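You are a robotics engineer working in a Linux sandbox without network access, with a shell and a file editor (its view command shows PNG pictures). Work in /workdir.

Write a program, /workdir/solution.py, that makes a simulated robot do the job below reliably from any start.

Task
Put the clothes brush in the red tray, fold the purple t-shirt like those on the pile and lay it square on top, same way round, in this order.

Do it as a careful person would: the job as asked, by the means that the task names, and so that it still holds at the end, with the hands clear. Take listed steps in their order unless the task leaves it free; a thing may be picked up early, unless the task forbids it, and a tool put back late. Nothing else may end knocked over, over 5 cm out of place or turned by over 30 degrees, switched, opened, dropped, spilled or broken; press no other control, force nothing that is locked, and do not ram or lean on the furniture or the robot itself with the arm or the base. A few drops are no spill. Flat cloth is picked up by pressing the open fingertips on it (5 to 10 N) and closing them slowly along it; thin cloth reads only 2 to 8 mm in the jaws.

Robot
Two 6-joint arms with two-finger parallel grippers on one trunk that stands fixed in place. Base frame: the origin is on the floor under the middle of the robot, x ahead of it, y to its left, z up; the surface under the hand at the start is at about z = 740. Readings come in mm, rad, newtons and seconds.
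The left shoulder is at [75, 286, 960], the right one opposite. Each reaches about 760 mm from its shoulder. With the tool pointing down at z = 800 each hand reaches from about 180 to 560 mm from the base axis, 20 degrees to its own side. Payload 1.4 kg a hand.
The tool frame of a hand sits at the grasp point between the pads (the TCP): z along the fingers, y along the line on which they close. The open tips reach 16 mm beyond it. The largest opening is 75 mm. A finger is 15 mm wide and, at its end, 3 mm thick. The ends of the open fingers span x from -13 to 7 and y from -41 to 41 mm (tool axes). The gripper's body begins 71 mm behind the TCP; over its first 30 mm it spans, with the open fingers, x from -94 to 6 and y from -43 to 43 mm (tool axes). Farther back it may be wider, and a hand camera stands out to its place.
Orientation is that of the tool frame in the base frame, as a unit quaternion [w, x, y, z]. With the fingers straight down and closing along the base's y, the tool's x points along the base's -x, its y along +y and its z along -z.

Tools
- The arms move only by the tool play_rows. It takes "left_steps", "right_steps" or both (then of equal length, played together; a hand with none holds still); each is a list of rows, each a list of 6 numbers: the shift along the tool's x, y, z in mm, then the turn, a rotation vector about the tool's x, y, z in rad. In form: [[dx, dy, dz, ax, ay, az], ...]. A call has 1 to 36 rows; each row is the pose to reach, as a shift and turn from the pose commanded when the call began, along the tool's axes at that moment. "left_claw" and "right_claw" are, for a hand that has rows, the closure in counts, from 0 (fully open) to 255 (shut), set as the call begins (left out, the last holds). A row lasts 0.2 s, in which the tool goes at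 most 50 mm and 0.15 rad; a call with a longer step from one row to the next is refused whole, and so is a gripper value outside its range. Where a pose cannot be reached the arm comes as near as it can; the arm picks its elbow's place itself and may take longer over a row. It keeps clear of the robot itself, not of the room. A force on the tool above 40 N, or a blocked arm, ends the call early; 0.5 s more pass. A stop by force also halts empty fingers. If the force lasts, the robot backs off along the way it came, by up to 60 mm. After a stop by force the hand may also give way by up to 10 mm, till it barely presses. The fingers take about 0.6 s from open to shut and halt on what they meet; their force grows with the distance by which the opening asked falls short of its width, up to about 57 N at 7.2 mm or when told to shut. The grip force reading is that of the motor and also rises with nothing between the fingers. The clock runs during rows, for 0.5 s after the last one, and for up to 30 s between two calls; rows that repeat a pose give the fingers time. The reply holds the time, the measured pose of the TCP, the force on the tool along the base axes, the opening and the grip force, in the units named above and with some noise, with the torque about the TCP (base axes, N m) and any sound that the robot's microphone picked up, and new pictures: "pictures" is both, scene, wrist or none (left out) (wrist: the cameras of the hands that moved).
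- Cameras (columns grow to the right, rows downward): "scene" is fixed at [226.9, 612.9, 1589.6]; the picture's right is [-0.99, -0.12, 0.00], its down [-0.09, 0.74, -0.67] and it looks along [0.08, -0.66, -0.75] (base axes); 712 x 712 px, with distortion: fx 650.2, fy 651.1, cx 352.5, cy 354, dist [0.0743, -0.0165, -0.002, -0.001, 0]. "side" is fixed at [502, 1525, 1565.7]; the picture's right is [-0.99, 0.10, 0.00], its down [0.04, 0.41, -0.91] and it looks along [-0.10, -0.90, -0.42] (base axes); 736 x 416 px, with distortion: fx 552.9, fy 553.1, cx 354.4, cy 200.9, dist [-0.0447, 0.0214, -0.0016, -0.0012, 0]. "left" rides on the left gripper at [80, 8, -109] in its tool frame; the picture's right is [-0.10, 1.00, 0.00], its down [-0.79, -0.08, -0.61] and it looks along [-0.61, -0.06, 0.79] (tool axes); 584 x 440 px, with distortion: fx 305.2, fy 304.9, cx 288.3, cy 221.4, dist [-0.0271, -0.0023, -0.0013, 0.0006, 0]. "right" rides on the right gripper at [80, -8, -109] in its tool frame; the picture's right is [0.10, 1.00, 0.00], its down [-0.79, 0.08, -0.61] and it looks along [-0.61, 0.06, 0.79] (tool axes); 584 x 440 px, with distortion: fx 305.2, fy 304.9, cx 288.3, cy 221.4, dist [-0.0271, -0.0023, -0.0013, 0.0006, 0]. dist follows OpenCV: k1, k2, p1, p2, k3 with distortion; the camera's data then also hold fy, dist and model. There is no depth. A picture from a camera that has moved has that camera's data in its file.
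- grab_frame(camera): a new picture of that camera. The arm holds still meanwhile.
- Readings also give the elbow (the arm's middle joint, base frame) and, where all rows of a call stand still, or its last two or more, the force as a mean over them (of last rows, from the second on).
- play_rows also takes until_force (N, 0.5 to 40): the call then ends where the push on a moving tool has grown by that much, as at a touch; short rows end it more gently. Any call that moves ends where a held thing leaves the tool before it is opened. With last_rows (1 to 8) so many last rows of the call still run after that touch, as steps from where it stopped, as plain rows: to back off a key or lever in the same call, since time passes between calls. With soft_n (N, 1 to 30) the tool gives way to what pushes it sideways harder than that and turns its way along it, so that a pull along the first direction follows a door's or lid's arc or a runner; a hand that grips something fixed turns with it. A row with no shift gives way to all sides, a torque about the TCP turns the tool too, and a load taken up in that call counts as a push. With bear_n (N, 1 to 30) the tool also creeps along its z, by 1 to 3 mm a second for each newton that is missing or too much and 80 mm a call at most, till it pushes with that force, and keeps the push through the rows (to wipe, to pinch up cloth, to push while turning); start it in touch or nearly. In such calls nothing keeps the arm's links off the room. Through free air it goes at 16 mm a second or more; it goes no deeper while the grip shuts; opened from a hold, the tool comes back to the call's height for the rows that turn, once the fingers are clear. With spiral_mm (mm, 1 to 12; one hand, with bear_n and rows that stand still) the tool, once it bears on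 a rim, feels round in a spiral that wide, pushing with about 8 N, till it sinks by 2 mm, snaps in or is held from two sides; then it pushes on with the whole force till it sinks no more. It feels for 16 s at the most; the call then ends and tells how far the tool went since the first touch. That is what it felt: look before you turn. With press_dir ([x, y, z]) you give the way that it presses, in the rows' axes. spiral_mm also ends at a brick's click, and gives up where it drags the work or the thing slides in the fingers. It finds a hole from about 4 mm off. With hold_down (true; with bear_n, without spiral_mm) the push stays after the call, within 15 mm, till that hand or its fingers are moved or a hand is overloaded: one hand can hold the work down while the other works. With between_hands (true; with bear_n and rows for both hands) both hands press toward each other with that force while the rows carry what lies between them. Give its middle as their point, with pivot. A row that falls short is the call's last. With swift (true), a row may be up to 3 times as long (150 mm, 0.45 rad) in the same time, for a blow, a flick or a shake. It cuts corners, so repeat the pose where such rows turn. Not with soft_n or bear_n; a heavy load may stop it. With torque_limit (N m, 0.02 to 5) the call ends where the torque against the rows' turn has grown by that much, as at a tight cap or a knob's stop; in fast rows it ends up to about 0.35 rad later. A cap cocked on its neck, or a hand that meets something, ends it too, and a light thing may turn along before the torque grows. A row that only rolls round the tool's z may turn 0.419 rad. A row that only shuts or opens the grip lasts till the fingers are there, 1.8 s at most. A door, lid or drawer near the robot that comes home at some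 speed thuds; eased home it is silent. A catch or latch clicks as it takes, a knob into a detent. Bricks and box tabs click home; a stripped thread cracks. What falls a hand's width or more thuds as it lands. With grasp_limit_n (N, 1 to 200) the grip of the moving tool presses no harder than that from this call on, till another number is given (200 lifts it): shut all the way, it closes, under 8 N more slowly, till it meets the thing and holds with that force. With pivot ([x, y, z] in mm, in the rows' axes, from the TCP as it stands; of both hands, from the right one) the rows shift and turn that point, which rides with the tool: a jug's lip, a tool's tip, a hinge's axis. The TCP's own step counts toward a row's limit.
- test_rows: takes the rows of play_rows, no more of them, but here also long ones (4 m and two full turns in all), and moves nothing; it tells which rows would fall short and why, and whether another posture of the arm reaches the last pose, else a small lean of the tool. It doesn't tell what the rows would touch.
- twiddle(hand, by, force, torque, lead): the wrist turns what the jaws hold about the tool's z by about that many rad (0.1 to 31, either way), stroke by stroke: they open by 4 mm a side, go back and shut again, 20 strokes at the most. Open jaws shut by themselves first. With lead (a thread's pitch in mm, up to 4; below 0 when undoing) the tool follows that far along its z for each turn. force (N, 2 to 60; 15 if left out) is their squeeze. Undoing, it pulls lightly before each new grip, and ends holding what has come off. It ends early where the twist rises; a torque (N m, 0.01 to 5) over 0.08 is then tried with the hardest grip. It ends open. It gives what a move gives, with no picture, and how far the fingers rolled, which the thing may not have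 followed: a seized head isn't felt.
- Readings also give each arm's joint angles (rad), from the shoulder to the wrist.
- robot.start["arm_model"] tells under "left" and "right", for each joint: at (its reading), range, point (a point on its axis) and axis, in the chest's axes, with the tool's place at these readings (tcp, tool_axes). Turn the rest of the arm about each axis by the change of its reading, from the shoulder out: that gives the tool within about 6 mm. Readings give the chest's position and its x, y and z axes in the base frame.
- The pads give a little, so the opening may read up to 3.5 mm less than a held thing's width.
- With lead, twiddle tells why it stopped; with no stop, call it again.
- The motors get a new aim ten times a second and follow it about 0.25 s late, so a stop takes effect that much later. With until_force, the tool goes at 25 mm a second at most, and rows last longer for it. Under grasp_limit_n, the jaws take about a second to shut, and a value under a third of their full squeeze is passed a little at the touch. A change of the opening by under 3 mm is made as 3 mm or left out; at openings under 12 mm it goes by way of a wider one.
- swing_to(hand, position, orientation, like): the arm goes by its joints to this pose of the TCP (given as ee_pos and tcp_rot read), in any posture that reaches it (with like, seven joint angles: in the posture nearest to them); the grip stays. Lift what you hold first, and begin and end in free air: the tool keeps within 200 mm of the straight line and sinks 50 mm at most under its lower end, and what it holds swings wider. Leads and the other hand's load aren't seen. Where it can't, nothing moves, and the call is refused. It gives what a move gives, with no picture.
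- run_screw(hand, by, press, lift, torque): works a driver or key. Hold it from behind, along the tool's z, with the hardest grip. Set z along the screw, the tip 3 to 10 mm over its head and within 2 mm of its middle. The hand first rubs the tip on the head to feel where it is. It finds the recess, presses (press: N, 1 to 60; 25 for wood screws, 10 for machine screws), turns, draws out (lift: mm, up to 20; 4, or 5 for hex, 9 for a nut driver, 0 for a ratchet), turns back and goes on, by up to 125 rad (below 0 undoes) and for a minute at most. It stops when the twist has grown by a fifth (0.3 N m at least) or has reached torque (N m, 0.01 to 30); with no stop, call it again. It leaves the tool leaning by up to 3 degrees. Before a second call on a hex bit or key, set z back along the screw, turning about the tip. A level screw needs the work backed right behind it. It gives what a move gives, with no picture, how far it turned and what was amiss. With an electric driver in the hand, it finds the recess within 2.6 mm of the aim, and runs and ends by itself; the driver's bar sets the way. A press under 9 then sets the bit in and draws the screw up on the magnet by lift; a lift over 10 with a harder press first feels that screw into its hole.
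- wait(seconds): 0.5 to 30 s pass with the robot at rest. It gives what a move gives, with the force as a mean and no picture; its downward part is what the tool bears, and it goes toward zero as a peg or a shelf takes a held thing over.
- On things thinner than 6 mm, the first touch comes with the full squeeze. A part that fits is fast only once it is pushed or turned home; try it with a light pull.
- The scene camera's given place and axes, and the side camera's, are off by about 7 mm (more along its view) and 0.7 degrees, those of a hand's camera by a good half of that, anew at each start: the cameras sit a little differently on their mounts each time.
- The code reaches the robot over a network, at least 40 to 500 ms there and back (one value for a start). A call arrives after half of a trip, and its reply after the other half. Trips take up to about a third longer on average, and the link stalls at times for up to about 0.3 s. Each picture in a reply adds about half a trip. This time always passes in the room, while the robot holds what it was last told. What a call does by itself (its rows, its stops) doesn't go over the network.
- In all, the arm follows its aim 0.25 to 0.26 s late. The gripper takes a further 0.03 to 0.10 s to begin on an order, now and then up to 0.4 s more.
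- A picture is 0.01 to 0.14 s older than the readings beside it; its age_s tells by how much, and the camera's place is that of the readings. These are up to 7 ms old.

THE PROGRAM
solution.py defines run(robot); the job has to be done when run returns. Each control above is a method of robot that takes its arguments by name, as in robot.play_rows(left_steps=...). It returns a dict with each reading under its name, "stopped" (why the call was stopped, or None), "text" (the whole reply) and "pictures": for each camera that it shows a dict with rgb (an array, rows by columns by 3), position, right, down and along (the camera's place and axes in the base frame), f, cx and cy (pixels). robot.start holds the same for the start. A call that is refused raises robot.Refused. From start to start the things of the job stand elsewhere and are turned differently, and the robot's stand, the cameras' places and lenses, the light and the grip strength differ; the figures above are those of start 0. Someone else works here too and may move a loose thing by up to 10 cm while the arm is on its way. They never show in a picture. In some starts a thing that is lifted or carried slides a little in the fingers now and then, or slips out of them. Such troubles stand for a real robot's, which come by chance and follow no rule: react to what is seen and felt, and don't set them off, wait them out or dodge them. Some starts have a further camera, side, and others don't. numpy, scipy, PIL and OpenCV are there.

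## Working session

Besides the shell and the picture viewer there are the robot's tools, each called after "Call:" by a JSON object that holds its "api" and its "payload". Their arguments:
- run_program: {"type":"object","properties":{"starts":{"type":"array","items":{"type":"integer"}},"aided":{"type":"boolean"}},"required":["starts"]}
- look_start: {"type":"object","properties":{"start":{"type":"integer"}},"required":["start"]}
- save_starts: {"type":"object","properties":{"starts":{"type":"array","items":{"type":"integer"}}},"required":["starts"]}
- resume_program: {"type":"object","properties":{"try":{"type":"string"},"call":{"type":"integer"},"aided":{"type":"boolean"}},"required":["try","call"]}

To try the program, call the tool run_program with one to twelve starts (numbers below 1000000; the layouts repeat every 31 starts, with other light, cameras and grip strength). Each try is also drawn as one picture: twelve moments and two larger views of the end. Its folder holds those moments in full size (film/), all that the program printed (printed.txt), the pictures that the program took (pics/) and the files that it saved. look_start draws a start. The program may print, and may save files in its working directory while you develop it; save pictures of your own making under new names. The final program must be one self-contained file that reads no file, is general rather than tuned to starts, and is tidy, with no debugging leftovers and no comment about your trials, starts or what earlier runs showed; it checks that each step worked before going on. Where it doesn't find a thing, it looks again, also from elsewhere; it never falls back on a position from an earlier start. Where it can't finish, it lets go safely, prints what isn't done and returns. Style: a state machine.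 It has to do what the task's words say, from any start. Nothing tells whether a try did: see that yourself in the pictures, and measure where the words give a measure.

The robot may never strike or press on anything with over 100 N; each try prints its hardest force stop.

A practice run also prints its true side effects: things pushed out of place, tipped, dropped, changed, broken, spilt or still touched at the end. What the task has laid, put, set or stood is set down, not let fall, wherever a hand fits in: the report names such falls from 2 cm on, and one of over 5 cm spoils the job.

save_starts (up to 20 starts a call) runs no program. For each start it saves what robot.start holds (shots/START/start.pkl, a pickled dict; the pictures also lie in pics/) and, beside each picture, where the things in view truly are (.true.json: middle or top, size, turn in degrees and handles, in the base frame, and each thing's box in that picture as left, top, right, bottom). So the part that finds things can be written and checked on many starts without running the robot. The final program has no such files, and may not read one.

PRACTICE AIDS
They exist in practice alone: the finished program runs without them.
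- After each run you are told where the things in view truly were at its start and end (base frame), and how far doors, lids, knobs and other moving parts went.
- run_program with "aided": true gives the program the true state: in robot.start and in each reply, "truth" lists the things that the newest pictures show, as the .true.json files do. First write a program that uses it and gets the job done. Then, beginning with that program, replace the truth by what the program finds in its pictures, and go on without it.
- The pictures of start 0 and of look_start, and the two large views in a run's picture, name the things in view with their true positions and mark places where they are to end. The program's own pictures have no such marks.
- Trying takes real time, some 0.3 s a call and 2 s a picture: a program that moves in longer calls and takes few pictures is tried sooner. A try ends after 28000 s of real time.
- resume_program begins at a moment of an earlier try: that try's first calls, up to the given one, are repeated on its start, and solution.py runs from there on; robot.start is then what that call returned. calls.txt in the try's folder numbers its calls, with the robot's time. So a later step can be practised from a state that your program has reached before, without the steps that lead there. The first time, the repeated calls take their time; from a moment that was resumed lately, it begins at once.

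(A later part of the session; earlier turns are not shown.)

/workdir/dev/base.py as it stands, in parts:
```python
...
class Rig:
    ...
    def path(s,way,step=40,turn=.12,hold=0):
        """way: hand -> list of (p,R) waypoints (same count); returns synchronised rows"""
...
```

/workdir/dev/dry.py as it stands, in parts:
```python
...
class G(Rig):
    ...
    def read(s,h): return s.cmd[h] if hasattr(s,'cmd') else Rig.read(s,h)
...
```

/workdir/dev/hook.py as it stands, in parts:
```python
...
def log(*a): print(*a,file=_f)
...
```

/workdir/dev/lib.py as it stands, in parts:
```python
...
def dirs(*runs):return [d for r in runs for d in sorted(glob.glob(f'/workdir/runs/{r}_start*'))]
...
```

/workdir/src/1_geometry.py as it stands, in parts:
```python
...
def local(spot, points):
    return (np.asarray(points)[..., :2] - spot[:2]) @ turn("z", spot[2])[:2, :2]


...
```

```bash
cd /workdir; rm -rf dev/src_039; cp -r src dev/src_039; python3 dev/widths.py 039; python3 dev/tops.py 039 >/dev/null; python3 dev/t_sc.py 039 2>/dev/null | head -3; for n in 2098 2104; do grep -E "find \['(stack|pile)'\]|truth folded" runs/039_start$n/log.txt | cut -c1-90 | sed -n '1,3p;8,24p'; done
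```

```text
      w-95 w-50 w0 w50 w85 | box left right | far near | strip top | out l r far
{
   2098 [ 184  192  205  216  211  217  100 -117  129 -121  171  815    5    8   16] neck [104.   2.]
   2099 [ 190  197  216  229  210  230  118 -112  122 -118  166  813   12    6   16] neck [105.  -8.]
   2100 [ 191  205  217  231  225  233   99 -134  110 -130  183  816    8   10   10] neck [91. -4.]
   2101 [ 181  188  204  218  203  220  101 -119  111 -128  178  813    8    9   11] neck [96. -5.]
   2102 [ 202  207  220  234  234  239  115 -124  139 -123  186  812   11    8   26] neck [106. -17.]
   2103 [ 185  202  211  225  205  228  115 -113  118 -128  179  812   10   11   22] neck [99. -3.]
   2104 [ 186  195  205  210  204  210  106 -104  109 -122  168  815    5    1    9] neck [107.  -7.]
   2105 [ 188  197  210  218  217  222  105 -117  121 -127  181  812    4    9    9] neck [105.  -7.]
   2106 [ 200  210  221  223  196  226  112 -114  108 -124  175  812    8    3   15] neck [103. -13.]
   2107 [ 198  209  218  231  218  232  107 -125  123 -119  188  814    9    8   15] neck [108.  -2.]
   2108 [ 197  204  212  226  206  231  122 -109  124 -124  182  816   14    6   23] neck [99.  3.]
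   2109 [ 192  199  218  232  213  232  116 -116  109 -124  166  816   14    5   10] neck [101.   3.]
   mean [ 191  200  213  224  212  227  110 -117  119 -124  177  814    9    7   15]
/workdir/runs/039_start2098 skip
/workdir/runs/039_start2099 skip
/workdir/runs/039_start2100 skip
   truth folded purple t-shirt [323.0, -406.0, 771.0] 3.0 0
   truth folded purple t-shirt [321.0, -401.0, 750.0] 0.0 0
find ['pile'] [ 328.6 -399.3    3.7] 0.98
   truth folded purple t-shirt [321.0, -401.0, 750.0] 0.0 0
find ['pile'] [ 329.7 -399.5    4.2] 0.99
   truth folded purple t-shirt [323.0, -406.0, 771.0] 3.0 0
   truth folded purple t-shirt [321.0, -401.0, 750.0] 0.0 0
   truth folded purple t-shirt [323.0, -406.0, 771.0] 3.0 0
   truth folded purple t-shirt [321.0, -401.0, 750.0] 0.0 0
   truth folded purple t-shirt [323.0, -406.0, 771.0] 3.0 0
   truth folded purple t-shirt [321.0, -401.0, 750.0] 0.0 0
find ['pile'] [ 329.6 -399.6    4.2] 0.98
   truth folded purple t-shirt [323.0, -406.0, 771.0] 3.0 0
   truth folded purple t-shirt [321.0, -401.0, 750.0] 0.0 0
find ['pile'] [ 334.8 -215.4    7.5] 0.88
   truth folded purple t-shirt [331.0, -220.0, 750.0] 6.0 0
   truth folded purple t-shirt [330.0, -218.0, 771.0] 8.0 0
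   truth folded purple t-shirt [330.0, -218.0, 771.0] 8.0 0
   truth folded purple t-shirt [331.0, -220.0, 750.0] 6.0 0
find ['stack'] [ 331.2 -230.5    7.7] 0.66
   truth folded purple t-shirt [368.0, -321.0, 771.0] -2.0 0
   truth folded purple t-shirt [365.0, -320.0, 750.0] -5.0 0
find ['pile'] [ 368.8 -317.6   -1.4] 1.0
   truth folded purple t-shirt [365.0, -320.0, 750.0] -5.0 0
find ['pile'] [ 368.7 -317.6   -1.3] 1.0
   truth folded purple t-shirt [368.0, -321.0, 771.0] -2.0 0
   truth folded purple t-shirt [365.0, -320.0, 750.0] -5.0 0
   truth folded purple t-shirt [368.0, -321.0, 771.0] -2.0 0
   truth folded purple t-shirt [365.0, -320.0, 750.0] -5.0 0
   truth folded purple t-shirt [368.0, -321.0, 771.0] -2.0 0
   truth folded purple t-shirt [365.0, -320.0, 750.0] -5.0 0
find ['pile'] [ 368.6 -317.7   -1.4] 1.0
   truth folded purple t-shirt [368.0, -321.0, 771.0] -2.0 0
   truth folded purple t-shirt [365.0, -320.0, 750.0] -5.0 0
find ['pile'] [ 367.2 -211.2    3.2] 1.0
   truth folded purple t-shirt [365.0, -212.0, 771.0] 4.0 0
   truth folded purple t-shirt [365.0, -214.0, 750.0] 1.0 0
find ['stack'] [ 359.3 -192.1   -0.7] 0.73
find ['stack'] [ 367.  -281.4   -6.4] 0.73
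   truth folded purple t-shirt [373.0, -303.0, 771.0] -3.0 0
```

View /workdir/view/a.png

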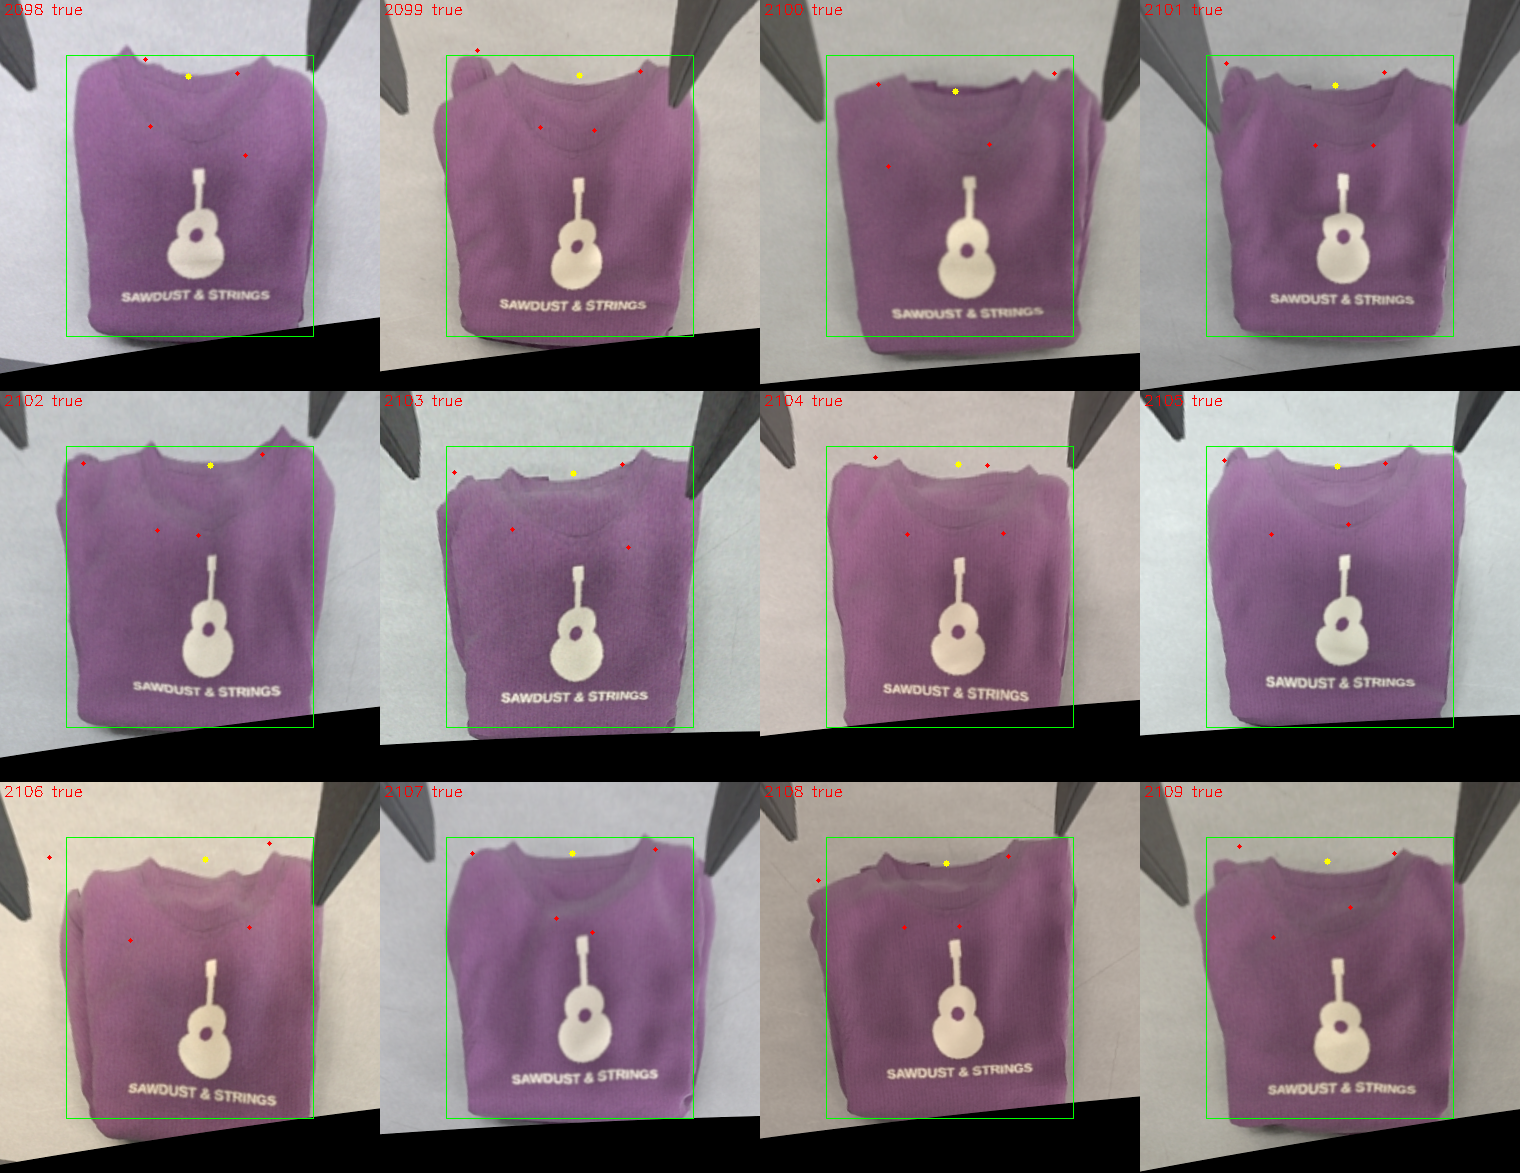

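```bash
cd /workdir; cat > dev/hems.py <<'E'
"""hems.py RUN...: the hem corners in the strip, in the hang and at the end"""
import sys,pickle;sys.path.insert(0,'/workdir/dev')
from lib import *
for d in dirs(*sys.argv[1:]):
    fs=sorted(glob.glob(d+'/top*.pkl'));L=open(d+'/log.txt').read()
    if not fs or 'STATE fold_onto_pile' not in L:continue
    o=pickle.load(open(fs[0],'rb'));T=o['truth'];top=[t for t in T if 'folded' in t['name'] and 'centre' in t and t['centre'][2]>765];sh=[t for t in T if 'neck' in t][0]
    spot=np.r_[top[0]['centre'][:2],top[0]['yaw']+90] if top else o['spot']
    A=L.split('STATE fold_onto_pile');S=ast.literal_eval(re.findall(r'truth shirt (\{.*\})',A[-2])[-1]);C=np.array(S['corners']);C=C[np.argsort(C[:,0])];mid=C[:2,1].mean()
    H=[ast.literal_eval(x) for x in re.findall(r'truth shirt (\{.*\})',A[-1])];H=[h for h in H if h['top_z']>900]
    hem=re.search(r"HEM_PINCH': \([\d.]+, ([\d.]+)",L);oc=np.array(S['own_corners'])[:2];E=np.array(sh['own_corners'])[:2]
    hang=''
    if H:h=np.array(H[0]['own_corners'])[:2];hang='hang u %4d %4d v %4d %4d'%(*local(spot,h)[:,0],*local(spot,h)[:,1])
    print(d[-13:-10],d[-4:],hem[1] if hem else '    ','L' if "['onceL']" in L else 'R','strip w %3d v %4d %4d du %3d %3d'%(np.ptp(C[:2,1]),*(oc[:,1]-mid),*(oc[:,0]-C[:2,0].mean())),'| end v %4d %4d u %4d %4d z %d %d'%(*local(spot,E)[:,1],*local(spot,E)[:,0],*E[:,2]),'|',hang)
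E
python3 dev/hems.py 029 030 039 | sort -k1,1 -k4,4 -s
```

```text
029 2074      L strip w 152 v    9    9 du   7   3 | end v   41  -44 u  120  108 z 783 789 | hang u  128  132 v   24  -32
029 2075      L strip w 165 v    3  -24 du  -1  -6 | end v   48  -50 u  119  125 z 783 791 | hang u  124  127 v   26  -58
029 2076      L strip w 161 v   -6   -2 du  13  -2 | end v   26  -58 u  108  110 z 787 790 | hang u  125  123 v   17  -52
029 2077      L strip w 172 v   19    5 du  -6   3 | end v   59  -15 u  120  101 z 785 796 | hang u  128  114 v   41  -25
029 2078      R strip w 152 v    2   13 du -10  10 | end v   65   -1 u   92   90 z 788 786 | hang u  105  111 v   54    0
029 2079      L strip w 170 v    7    4 du   4   1 | end v   71  -51 u  117  109 z 785 791 | hang u  137  128 v   53  -47
029 2080      L strip w 154 v  -11    0 du   7  -4 | end v   39   -8 u  105   98 z 786 787 | hang u  127  117 v   30   -1
029 2081      L strip w 146 v  -20   13 du   6   3 | end v    1  -11 u  105  100 z 791 788 | hang u  128  114 v  -17  -11
029 2082      R strip w 156 v   -1    1 du  -8   7 | end v   14  -32 u  115   86 z 789 790 | hang u  128  126 v    2  -38
029 2083      L strip w 157 v  -18    4 du   0  -5 | end v   45   -7 u  119  109 z 784 792 | hang u  131  119 v   29   -6
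029 2084      R strip w 153 v   12   13 du -11  18 | end v   54   -8 u  105  108 z 793 789 | hang u  116  114 v   41   -2
029 2085      R strip w 144 v    4   24 du -10  14 | end v   42   -8 u  128  113 z 797 787 | hang u  131  124 v   27  -20
030 2087 88.0 L strip w 182 v   35  -11 du  -8  -3 | end v   85  -41 u  123  117 z 785 790 | hang u  135  127 v   80  -38
030 2089 88.0 L strip w 180 v   33  -13 du   2  12 | end v  113  -49 u  118   95 z 778 787 | hang u  129  113 v  100  -38
030 2090 88.0 L strip w 196 v   44  -34 du -10  -2 | end v   92  -56 u  115  117 z 796 793 | hang u  137  137 v   80  -57
030 2093 88.0 L strip w 185 v   37  -33 du  -6   7 | end v   80  -64 u  118  117 z 794 792 | hang u  121  125 v   71  -52
030 2094 94.0 L strip w 196 v   55  -19 du -12  -1 | end v   90  -68 u  128  111 z 803 793 | hang u  129  129 v   85  -50
030 2095 88.0 L strip w 157 v    2    0 du  -1   2 | end v   42  -39 u  106  110 z 788 791 | hang u  119  128 v   33  -24
030 2086 88.0 R strip w 176 v   15  -10 du -10   3 | end v   89  -84 u  120  120 z 781 782 | hang u  136  137 v   68  -78
030 2088 94.0 R strip w 173 v   29   -9 du -12   3 | end v   94  -35 u  119  125 z 788 790 | hang u  125  133 v   86  -32
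030 2091 94.0 R strip w 178 v   33  -14 du -10  -1 | end v   73  -29 u  111  121 z 787 786 | hang u  118  130 v   60  -30
030 2092 88.0 R strip w 169 v   16  -19 du  -9   1 | end v   52  -30 u  126  104 z 791 788 | hang u  123  116 v   37  -20
030 2096 88.0 R strip w 166 v   17   -6 du  -9   3 | end v   63  -33 u  121  114 z 780 791 | hang u  130  129 v   51  -29
030 2097 94.0 R strip w 184 v   39  -24 du -10   0 | end v   86  -66 u  118  105 z 788 790 | hang u  121  133 v   74  -51
039 2098      L strip w 166 v   -4   -8 du  -3   0 | end v   38  -41 u  118  106 z 786 789 | 
039 2099      R strip w 164 v   30  -14 du  -7  -2 | end v   80  -60 u  126  108 z 793 791 | 
039 2100      L strip w 185 v   32  -30 du -12 -11 | end v   62  -90 u   96  106 z 785 790 | 
039 2101      R strip w 179 v   24  -13 du  -5   6 | end v   89  -46 u  115  107 z 791 787 | 
039 2102      L strip w 192 v   41  -43 du  -7   1 | end v   92  -63 u  107  114 z 792 794 | 
039 2103      L strip w 159 v   25    3 du  -5   2 | end v  100  -45 u   99  106 z 784 786 | 
039 2104      R strip w 165 v    8  -16 du  -7  -4 | end v   65  -32 u  112  105 z 786 786 | 
039 2105      L strip w 183 v   37  -22 du -10  -3 | end v   92  -47 u  110  107 z 786 786 | 
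039 2106      L strip w 181 v   19  -23 du  -7  -5 | end v  122  -68 u  105  116 z 766 789 | 
039 2107      L strip w 183 v   36  -13 du  -8   4 | end v   85  -74 u  108  111 z 787 788 | 
039 2108      L strip w 193 v   43  -25 du -14  -4 | end v  114  -50 u   85  105 z 744 784 | 
039 2109      R strip w 175 v   16  -11 du  -8   0 | end v   79  -55 u  114  108 z 784 789 | 
```

```bash
cd /workdir; ls; ls dev | head -100; wc -l src/*; cat dev/build.sh
```

```text
__pycache__
dev
pics
runs
shots
solution.py
src
start0
view
__pycache__
at.py
base.py
build.sh
clean_025.py
closeup.py
counter
creases.py
crop.py
dry.py
exp010.py
exp015.py
exp017.py
exp018.py
exp021.py
exp022.py
exp023.py
exp027.py
exp028.py
exp029.py
exp030.py
exp031.py
exp033.py
exp035.py
exp039.py
fake.py
fold.py
fold2.py
hang.py
hems.py
hook.py
kin.py
last.sh
layouts.py
lib.py
logs.sh
mont.py
om.py
ortho.py
pileview.py
pk.sh
profile.py
resumed.py
score.py
see.py
sides.py
src_029
src_039
stages.py
strips.py
sub.py
summ.py
t_bias.py
t_brush.py
t_cal.py
t_cal2.py
t_col.py
t_err.py
t_err2.py
t_err3.py
t_err4.py
t_err5.py
t_find.py
t_frame.py
t_hand.py
t_ik.py
t_once.py
t_once2.py
t_once3.py
t_park.py
t_pile.py
t_pile2.py
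t_probe.py
t_probe2.py
t_probe3.py
t_reach.py
t_ret.py
t_sc.py
t_slide.py
t_strip.py
t_tip.py
t_tip2.py
t_tip3.py
t_wr.py
t_wr2.py
t_wr3.py
t_wr5.py
t_wr6.py
tab.py
top.py
tops.py
trace.py
trace2.py
two.sh
widths.py
zoom.py
  165 src/1_geometry.py
  301 src/2_sight.py
  190 src/3_motion.py
   60 src/4_brush.py
  124 src/5_cloth.py
  453 src/6_job.py
 1293 total
#!/bin/bash
# build.sh [experiment]: solution.py from src, with the development hooks if an experiment is named
cd /workdir; cat src/[0-9]_*.py > solution.py
[ -n "$1" ] && cat dev/hook.py dev/$1.py >> solution.py
python3 -m py_compile solution.py && wc -l solution.py
```

```bash
cd /workdir; cat src/1_geometry.py src/2_sight.py
```

```text
"""Put the brush in the tray, fold the t-shirt and lay it square on the pile.

Lengths are in mm and angles in degrees, in the robot's base frame.
A pose is (position, rotation matrix) of a TCP; a spot is (x, y, heading) on the table.
"""
import itertools
import re
from collections import Counter

import cv2
import numpy as np
from scipy.optimize import least_squares
from scipy.spatial import cKDTree
from scipy.spatial.transform import Rotation

HANDS = ("left", "right")
SIDE = {"left": 1, "right": -1}
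ARM_BASE = {"left": np.array([60.0, 300.0]), "right": np.array([60.0, -300.0])}
DOWN = np.diag([-1.0, 1.0, -1.0])
UP = np.array([0.0, 0.0, 1.0])
TIP = np.array([0.0, 0.0, 16.0])
WRIST = np.array([-44.1, 0.0, -166.4])
WRIST_LINK = 73.9
HAND_CAMERA = np.array([80.0, 0.0, -109.0])
HAND_BODY = np.array([(x, y, z) for x in (6.0, -44, -94) for y in (-43, 0, 43) for z in (-71, -101)])

TABLE = 740.0
CLOTH = TABLE + 2
BRUSH_TOP = TABLE + 34
TRAY_FLOOR = TABLE + 4
PILE_TOP = TABLE + 41
PILE_LENGTH, PILE_WIDTH = 244.0, 215.0


class Trouble(Exception):
    """A step did not go as it should."""


# ---------------------------------------------------------------- geometry

def turn(axis, angle):
    c, s = np.cos(np.radians(angle)), np.sin(np.radians(angle))
    return np.array({"x": [[1, 0, 0], [0, c, -s], [0, s, c]],
                     "y": [[c, 0, s], [0, 1, 0], [-s, 0, c]],
                     "z": [[c, -s, 0], [s, c, 0], [0, 0, 1]]}[axis])


def facing(heading, lean=0.0, roll=0.0):
    """Fingers down and closing across the heading, leaning ahead and rolled to the left."""
    return turn("z", heading) @ turn("x", roll) @ turn("y", -lean) @ DOWN


def bearing(vector):
    return float(np.degrees(np.arctan2(vector[1], vector[0])))


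def azimuth(hand, point):
    return bearing(np.asarray(point)[:2] - ARM_BASE[hand])


def nearest_axis(heading, wanted):
    """Of a line's two headings, the one nearer to the wanted heading."""
    return wanted + (heading - wanted + 90) % 180 - 90


def at(spot, ahead=0.0, left=0.0):
    return spot[:2] + turn("z", spot[2])[:2, :2] @ [ahead, left]


def local(spot, points):
    return (np.asarray(points)[..., :2] - spot[:2]) @ turn("z", spot[2])[:2, :2]


def apart(a, b):
    return float(np.hypot(a[0] - b[0], a[1] - b[1]))


def tip_of(pose):
    return pose[0] + pose[1] @ TIP


def tips_at(point, height, rotation):
    """The pose with the finger ends over a point and their lowest edge at a height."""
    return np.r_[point[:2], height + 7 * abs(rotation[2, 0])] - rotation @ TIP, rotation


def moved(pose, shift):
    return pose[0] + shift, pose[1]


def posture(hand, pose):
    """The arm at a pose: its leeway, and the places of its joints from the base to the wrist."""
    position, rotation = pose
    fingers = rotation[:, 2]
    wrist = position + rotation @ WRIST
    outward, across, _ = turn("z", azimuth(hand, wrist)).T
    link = fingers - across * (fingers @ across)
    link /= np.linalg.norm(link)
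    root = np.r_[ARM_BASE[hand], 960] + 20 * outward
    line = wrist - WRIST_LINK * link - root
    upper, fore, span = 264.0, 252.2, np.linalg.norm(line)
    elbow = np.arccos(np.clip((upper ** 2 + fore ** 2 - span ** 2) / (2 * upper * fore), -1, 1))
    rise = np.arctan2(line[2], line @ outward) + np.arccos(
        np.clip((upper ** 2 + span ** 2 - fore ** 2) / (2 * upper * span), -1, 1))
    shoulder, bend = np.pi / 2 - rise, elbow - 0.2402
    pitch = rise + bend - np.pi - np.arctan2(link[2], link @ outward)
    sway = np.arcsin(np.clip(fingers @ across, -1, 1))
    hinge = np.cross(link, across)
    twist = np.arctan2(np.cross(hinge, rotation[:, 0]) @ fingers, -hinge @ rotation[:, 0])
    limits = (2.059 - shoulder, shoulder + 1.536, bend - 0.035, 3.054 - bend,
              1.536 - abs(pitch), 1.536 - abs(sway), 2.059 - abs(twist))
    joints = [root - 100 * UP, root, root + upper * (np.cos(rise) * outward + np.sin(rise) * UP),
              root + line, wrist]
    return min((upper + fore - span) / 3, np.degrees(min(limits))), joints


def wrist_axes(hand, pose):
    """The axes of the wrist's three joints at a pose, as columns."""
    fingers = pose[1][:, 2]
    across = turn("z", azimuth(hand, pose[0] + pose[1] @ WRIST))[:, 1]
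    hinge = np.cross(fingers, across)
    return np.c_[across, hinge / np.linalg.norm(hinge), fingers]


def wrist_levers(hand, pose):
    """How the finger ends move with each of the wrist's three joints, as columns."""
    axes = wrist_axes(hand, pose)
    reach = pose[1] @ (TIP - WRIST)
    return np.cross(axes.T, [reach + WRIST_LINK * np.cross(axes[:, 0], axes[:, 1]), reach, reach]).T


def tip_error(hand, pose, wrist_error):
    """How far the finger ends lie from their reading, given how far the wrist's joints do.

    An arm reads true with its fingers down, straight ahead of its base.
    """
    ahead = np.r_[ARM_BASE[hand] + (400, 0), TABLE], DOWN
    return (wrist_levers(hand, pose) - wrist_levers(hand, ahead)) @ (wrist_error * (0.95, 0.75, 1))


def leeway(hand, pose, lifts=(0,)):
    """How far a pose lies inside the arm's range: degrees to a joint limit or spare reach / 3."""
    return min(posture(hand, moved(pose, lift * UP))[0] for lift in lifts)


def sight_clearance(eye, targets, hand, pose):
    """How far the lines of sight to the targets pass from the arm and the hand's body."""
    joints = posture(hand, pose)[1]
    links = np.concatenate([np.linspace(a, b, 7) for a, b in zip(joints, joints[1:])])
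    body = pose[0] + np.r_[HAND_BODY, [HAND_CAMERA, (40, 0, -115)]] @ pose[1].T
    lines = np.atleast_2d(targets) - eye
    lines /= np.linalg.norm(lines, axis=1, keepdims=True)
    gaps = [np.linalg.norm(np.cross(points[:, None] - eye, lines), axis=2).min(0) for points in (links, body)]
    return np.minimum(gaps[0] - 55, gaps[1] - 25)


def over_pile(pile, points, margin):
    return np.all(abs(local(pile, points)) < np.array([PILE_LENGTH, PILE_WIDTH]) / 2 + margin, axis=-1)


def hand_clear(pose, pile):
    """Whether the hand's body and camera stay off the table and the pile."""
    points = pose[0] + np.r_[HAND_BODY, [HAND_CAMERA]] @ pose[1].T
    points[-1, 2] -= 16
    return bool(np.all(points[:, 2] > np.where(over_pile(pile, points, 20), PILE_TOP + 10, TABLE + 16)))


# ---------------------------------------------------------------- sight

PURPLE, RED, WOOD = 43.0, -4.0, -57.0
WORK_AREA = np.array([[150.0, -780.0], [900.0, 640.0]])


def prism(length, width, corner, heights):
    """Vertices of an upright block with rounded corners."""
    ring = [np.array([np.sign(c) * (length / 2 - corner), np.sign(s) * (width / 2 - corner)])
            + corner * np.array([c, s])
            for c, s in ((np.cos(a), np.sin(a)) for a in np.radians(np.arange(11.25, 360, 22.5)))]
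    return np.array([[*point, z] for z in heights for point in ring])


BRUSH = prism(130, 44, 20, (TABLE + 15, BRUSH_TOP + 1))
TRAY = prism(190, 110, 0, (TABLE, TABLE + 28))
PILE = prism(227, 201, 38, (TABLE + 8, PILE_TOP - 3)) @ turn("z", 1.5) + (-1.6, -0.7, 0)
STACK = prism(234, 210, 34, (TABLE + 8, PILE_TOP + 28))
FINGERS = np.array([(x, side * y, z) for xs, y, z in (((6, -6), 2, 16), ((7, -34), 11, -29))
                    for x in xs for side in (1, -1)], float)
NECK = 484.0
HALF_SHIRT = [(0, 182), (293, 183), (279, 219), (378, 280), (388, 273), (460, 146),
              (490, 74), (502, 59), (488, 38), (NECK, 0)]
STRIP_WIDTH = 180.0
HALF_STRIP = [(0, STRIP_WIDTH / 2 - 4), (470, STRIP_WIDTH / 2 + 4)] + HALF_SHIRT[-4:]


def garment(left, right):
    """A flat outline from its two halves, each given from the hem to the neck."""
    return np.array([(u, v, CLOTH) for u, v in left] + [(u, -v, CLOTH) for u, v in right[-2::-1]])


SHIRT = garment(HALF_SHIRT, HALF_SHIRT)
ONE_SIDE_FOLDED = {1: garment(HALF_STRIP, HALF_SHIRT), -1: garment(HALF_SHIRT, HALF_STRIP)}
STRIP = garment(HALF_STRIP, HALF_STRIP)


def evenly(polygon):
    """Points 4 mm apart along a polygon's edge."""
    ring = np.r_[polygon, polygon[:1]]
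    run = np.r_[0, np.cumsum(np.linalg.norm(np.diff(ring, axis=0), axis=1))]
    marks = np.arange(0, min(run[-1], 8000), 4.0)
    return np.c_[np.interp(marks, run, ring[:, 0]), np.interp(marks, run, ring[:, 1])]


def gaps_to(polygon, points):
    """Distance of each point from the edge of a polygon."""
    edges = np.roll(polygon, -1, axis=0) - polygon
    offsets = points[:, None] - polygon
    share = np.clip((offsets * edges).sum(2) / ((edges ** 2).sum(1) + 1e-9), 0, 1)
    return np.linalg.norm(offsets - share[..., None] * edges, axis=2).min(1)


class View:
    """A picture with its camera, corrected by a shift (mm) and a rotation vector (rad)."""

    def __init__(self, picture, correction):
        self.picture = picture
        self.eye = np.asarray(picture["position"]) + correction[:3]
        self.axes = Rotation.from_rotvec(correction[3:]).apply(
            np.array([picture["right"], picture["down"], picture["along"]]))
        self.lens = np.array([[picture["f"], 0, picture["cx"]],
                              [0, picture.get("fy", picture["f"]), picture["cy"]], [0, 0, 1.0]])
        self.distortion = np.asarray(picture.get("dist", np.zeros(5)), float)
        self.tint = None

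    def pixels(self, points):
        seen = (np.reshape(points, (-1, 3)) - self.eye) @ self.axes.T
        flat = cv2.projectPoints(seen, np.zeros(3), np.zeros(3), self.lens, self.distortion)[0]
        return flat.reshape(*np.shape(points)[:-1], 2)

    def onto(self, pixels, height):
        """Where the rays through these pixels meet a level plane."""
        flat = cv2.undistortPoints(np.reshape(pixels, (-1, 1, 2)).astype(float),
                                   self.lens, self.distortion)[:, 0]
        rays = np.c_[flat, np.ones(len(flat))] @ self.axes
        return self.eye[:2] + rays[:, :2] * (height - self.eye[2]) / np.minimum(rays[:, 2:], -1e-3)

    def sample(self, layer, points):
        where = self.pixels(points).astype(np.float32)
        return cv2.remap(layer, where[..., 0], where[..., 1], cv2.INTER_LINEAR)

    def strength(self, hue):
        """How strongly each pixel has this hue, taking the table's colour as grey."""
        if self.tint is None:
            light = np.log(cv2.GaussianBlur(self.picture["rgb"].astype(np.float32), (0, 0), 0.7) + 6)
            light[..., ::2] -= light[..., 1:2]
            grid = np.stack(np.meshgrid(np.arange(200, 800, 15.0), np.arange(-650, 550, 15.0), TABLE), -1)
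            table = self.sample(light, grid[:, :, 0]).reshape(-1, 3)
            table = table[table[:, 1] > 1]
            grey = np.median(table[table[:, 1] > np.median(table[:, 1])], axis=0)
            self.tint = (light - grey)[..., ::2]
        axes = turn("z", hue)[:2, :2].astype(np.float32)
        along, aside = np.moveaxis(self.tint @ axes, -1, 0)
        return along * (abs(aside) < 0.4 * along)

    def outlines(self, hue, height):
        """The outlines of this hue in the work area, as points 4 mm apart at a height."""
        mask = (self.strength(hue) > 0.22).astype(np.uint8)
        mask = cv2.morphologyEx(mask, cv2.MORPH_OPEN, np.ones((3, 3), np.uint8))
        mask = cv2.resize(mask, None, fx=2, fy=2, interpolation=cv2.INTER_NEAREST)
        found = []
        for contour in cv2.findContours(mask, cv2.RETR_EXTERNAL, cv2.CHAIN_APPROX_NONE)[0]:
            if len(contour) < 100:
                continue
            points = self.onto(contour[:, 0] / 2 - 0.25, height)
            points = cv2.blur(np.r_[points[-4:], points, points[:4]], (1, 9))[4:-4]
            middle = points.mean(0)
            if np.all(middle > WORK_AREA[0]) and np.all(middle < WORK_AREA[1]):
                found.append(evenly(points))
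        return found

    def silhouette(self, shape, spot, height):
        """The outline that a shape at a spot shows, cast onto a level plane."""
        points = shape @ turn("z", spot[2]).T + [spot[0], spot[1], 0]
        scale = (self.eye[2] - height) / (self.eye[2] - points[:, 2:])
        cast = self.eye[:2] + (points[:, :2] - self.eye[:2]) * scale
        if np.ptp(shape[:, 2]) == 0:
            return cast
        return cast[cv2.convexHull(cast.astype(np.float32), returnPoints=False)[:, 0]]

    def in_frame(self, points, height):
        where = self.pixels(np.c_[points, np.full(len(points), height)])
        return np.all((where > 3) & (where < np.array(self.picture["rgb"].shape[1::-1]) - 4), axis=1)

    def match(self, shape, outline, height, guess):
        """Fit a shape to an outline; gives the spot and the share of its edge that bears it out."""
        spot = np.asarray(guess, float)
        soft = not any(shape is crisp for crisp in (BRUSH, TRAY, SHIRT))
        for slack in (15.0, 7.0 if soft and shape is not PILE else 3.0):
            spot = spot + least_squares(
                lambda step: gaps_to(self.silhouette(shape, spot + step, height), outline), np.zeros(3),
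                loss="cauchy", f_scale=slack, xtol=1e-2, ftol=1e-3, max_nfev=25).x
        edge = evenly(self.silhouette(shape, spot, height))
        shown = edge[self.in_frame(edge, height)]
        met = cKDTree(outline).query(shown)[0] < (12 if soft else 7)
        return spot, met.sum() / max(len(shown), 0.55 * len(edge))

    def find(self, shape, hue, need, hint=None):
        """The spot of a thing of known shape and hue, or None if too little of its edge shows."""
        height = shape[:, 2].mean()
        full = cv2.contourArea(cv2.convexHull(shape[:, :2].astype(np.float32)))
        best = None
        for outline in self.outlines(hue, height):
            moments = cv2.moments(outline.astype(np.float32))
            guesses = [] if hint is None or cKDTree(outline).query(hint[:2])[0] > 250 else [hint]
            whole = self.in_frame(outline, height)
            if 0.3 * full < moments["m00"] < 2.2 * full:
                middle = np.array([moments["m10"], moments["m01"]]) / moments["m00"]
                heading = bearing((moments["mu20"] - moments["mu02"], 2 * moments["mu11"])) / 2
                guess = np.r_[middle - 0.8 * shape[:, :2].mean(0), 0 if hue == PURPLE else heading]
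                guesses.append(guess)
                if not whole.all():
                    guesses.append(guess + np.r_[0.5 * (outline[~whole].mean(0) - middle), 0])
            for guess in guesses if whole.sum() > 20 else ():
                spot, share = self.match(shape, outline[whole], height, guess)
                if share > need:
                    best, need = spot, share
        return best

    def cloth_edges(self):
        """Points on the edges of all purple cloth, as if it lay flat on the table."""
        outlines = [points[self.in_frame(points, CLOTH)] for points in self.outlines(PURPLE, CLOTH)]
        return np.concatenate(outlines or [np.zeros((0, 2))])

    def measure_open_side(self, shirt, side):
        """The shirt's spot from the collar and the side that still lies flat."""
        edge = self.cloth_edges()
        near = gaps_to(self.silhouette(SHIRT, shirt, CLOTH), edge) < 40
        edge = edge[near & (side * local(shirt, edge)[:, 1] > -30)]
        if len(edge) < 100:
            return shirt
        spot = self.match(SHIRT, edge, CLOTH, shirt)[0]
        return np.r_[at(shirt, 0, local(shirt, spot)[1]), spot[2]]

    def measure_strip(self, strip):
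        """The folded strip's spot and mean width, from its two flanks and its two ends."""
        edge = self.cloth_edges()
        half_thickness = 4 + np.clip(local(strip, edge)[:, :1], 0, NECK) / 60
        u, v = local(strip, edge + (self.eye[:2] - edge) * half_thickness / (self.eye[2] - CLOTH)).T
        flanks = []
        for side in (1, -1):
            flank = abs(side * v - STRIP_WIDTH / 2) < 36
            bands = {mark: side * v[flank & (abs(u - mark) < 15)] for mark in range(35, 440, 25)}
            marks = [(mark, side * np.percentile(band, 25)) for mark, band in bands.items() if len(band) > 3]
            if len(marks) < 5:
                return strip, STRIP_WIDTH
            flanks.append(np.polyfit(*np.transpose(marks), 1))
        slope, aside = np.mean(flanks, axis=0)
        ends = [u[(abs(u - end) < 25) & (abs(v) < half)] - end for end, half in ((0, 70), (NECK, 30))]
        ahead = np.mean([np.median(end) for end in ends if len(end) > 8] or [0])
        return (np.r_[at(strip, ahead, aside), strip[2] + bearing((1, slope))],
                np.polyval(flanks[0] - flanks[1], NECK / 2))

    def overhang(self, shape, spot):
        """How far purple cloth shows beyond a shape at a spot."""
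        height = shape[:, 2].mean()
        edge = self.silhouette(shape, spot, height).astype(np.float32)
        return max((-cv2.pointPolygonTest(edge, (float(x), float(y)), True)
                    for outline in self.outlines(PURPLE, height) for x, y in outline), default=np.inf)

    def shows_shift(self, earlier, shape, hue, spot):
        """Whether the thing's hue shows near its spot where an earlier view had none."""
        height, ticks = shape[:, 2].mean(), np.arange(-260.0, 261.0, 4)
        middle = at(spot, *shape[:, :2].mean(0))
        grid = np.stack(np.meshgrid(middle[0] + ticks, middle[1] + ticks, height), -1)[:, :, 0]
        before = cv2.dilate(earlier.sample(earlier.strength(hue), grid), np.ones((5, 5), np.uint8))
        new = (self.sample(self.strength(hue), grid) > 0.3) & (before < 0.2)
        points = grid[cv2.erode(new.astype(np.uint8), np.ones((2, 2), np.uint8)) > 0][:, :2]
        edge = self.silhouette(shape, spot, height).astype(np.float32)
        outside = [-cv2.pointPolygonTest(edge, (float(x), float(y)), True) for x, y in points]
        return sum(6 < gap < 110 for gap in outside) > 12

    def find_fingertips(self, pose):
        """The pixel of the shut fingers' end in front of the shirt, or None."""
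        tip, search, size = tip_of(pose), 38, 17
        sight = (tip - self.eye) / np.linalg.norm(tip - self.eye)
        across = np.cross(sight, UP) / np.linalg.norm(np.cross(sight, UP))
        plane = np.array([across, np.cross(sight, across)])
        ticks = np.arange(-search - size, search + size + 1.0)
        purple = self.sample(self.strength(PURPLE), tip + np.stack(np.meshgrid(ticks, ticks), -1) @ plane)
        wedge = np.zeros((2 * size + 1,) * 2, np.float32)
        corners = (FINGERS - TIP) @ pose[1].T @ plane.T + size
        cv2.fillConvexPoly(wedge, cv2.convexHull(np.round(corners * 16).astype(np.int32)), 1.0, shift=4)
        if np.mean(purple > 0.3) < 0.2:
            return None
        cover = np.clip((0.9 - purple / np.median(purple[purple > 0.3])) / 0.35, 0, 1).astype(np.float32)
        misfit = cv2.matchTemplate(cover, cv2.GaussianBlur(wedge, (0, 0), 1.5), cv2.TM_SQDIFF) / wedge.size
        least, _, where, _ = cv2.minMaxLoc(misfit)
        return self.pixels(tip + (np.array(where) - search) @ plane) if least < 0.04 else None


def hand_camera(picture, hand, reading, wrist_error, offset):
    """The view of a hand's camera, from where it truly is when the arm reads this pose."""
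    rotation = wrist_axes(hand, reading) @ wrist_error
    swing = np.cross(rotation, picture["position"] - tip_of(reading))
    return View(picture, np.r_[tip_error(hand, reading, wrist_error) + offset + swing, rotation])


def measure_wrist(picture, hand, reading, shirt):
    """How far the wrist's joints lie from their readings (rad), by the flat shirt's edge; or None."""
    view = View(picture, np.zeros(6))
    edge = view.silhouette(SHIRT, shirt, CLOTH)
    seen = max(view.outlines(PURPLE, CLOTH), key=len, default=None)
    if seen is None:
        return None
    pixels = view.pixels(np.c_[seen, np.full(len(seen), CLOTH)])
    aside, below = (pixels - view.pixels(tip_of(reading))).T / picture["f"]
    beside_gripper = below < np.minimum(1.3 * abs(aside) - 0.08, 0.45)
    pixels = pixels[beside_gripper & view.in_frame(seen, CLOTH) & (gaps_to(edge, seen) < 90)][::2]
    if len(pixels) < 80:
        return None
    spread = np.r_[np.full(3, np.radians(2.5)), 18, 18, 6]

    def misfit(values):
        trial = hand_camera(picture, hand, reading, *np.split(values * spread, 2))
        return np.r_[3 * values, gaps_to(edge, trial.onto(pixels, CLOTH))]

    values = np.zeros(6)
    for slack in (30, 10, 3):
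        values = least_squares(misfit, values, loss="cauchy", f_scale=slack).x
    return (values * spread)[:3] if np.mean(misfit(values)[6:] < 3) > 0.6 and max(abs(values)) < 5 else None


def showing_pose(hand, point, eye):
    """A pose with the fingertips on the cloth, turned so that the camera sees them."""
    def merit(option):
        pose = option[0]
        return min(sight_clearance(eye, tip_of(pose), hand, pose)[0], 45) - option[1]

    options = [(tips_at(point, CLOTH, facing(azimuth(hand, point) + swing, lean, roll)),
                0.3 * (abs(lean) + abs(roll)) + 0.03 * abs(swing))
               for swing, lean, roll in itertools.product((-60, -30, 0, 30, 60), (-15, 0, 15, 30), (-24, -12, 0, 12, 24))]
    return max((option for option in options if leeway(hand, option[0], (-15, 80)) > 6
                and (option[0][0] + option[0][1] @ HAND_CAMERA)[0] > 200), key=merit)[0]


def hem_viewpoint(hand, shirt, height):
    """A pose from which the hand's camera sees the whole hem and both flanks of the flat shirt."""
    poses = [tips_at(at(shirt, 40, SIDE[hand] * v), TABLE + height, facing(SIDE[hand] * 17, -10))
             for v in range(-60, 100, 12)]
    return next((pose for pose in poses if leeway(hand, pose) > 4), poses[-1])


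def reconcile(touches):
    """The camera's correction and each hand's level offset that best explain where fingertips were seen."""
    spread = np.r_[np.full(3, 6.0), np.full(3, np.radians(0.45)), np.full(4, 1.5)]

    def unpack(values):
        values = values * spread
        return values[:6], dict(zip(HANDS, values[6:].reshape(2, 2)))

    def misfit(values):
        correction, offsets = unpack(values)
        gaps = [View(picture, correction).onto(pixel, CLOTH + 4)[0] - tip[:2] - offsets[hand]
                for hand, picture, pixel, tip in touches]
        return np.r_[values, np.ravel(gaps) / 1.5]

    return unpack(least_squares(misfit, np.zeros(10), loss="soft_l1", f_scale=2).x)
```

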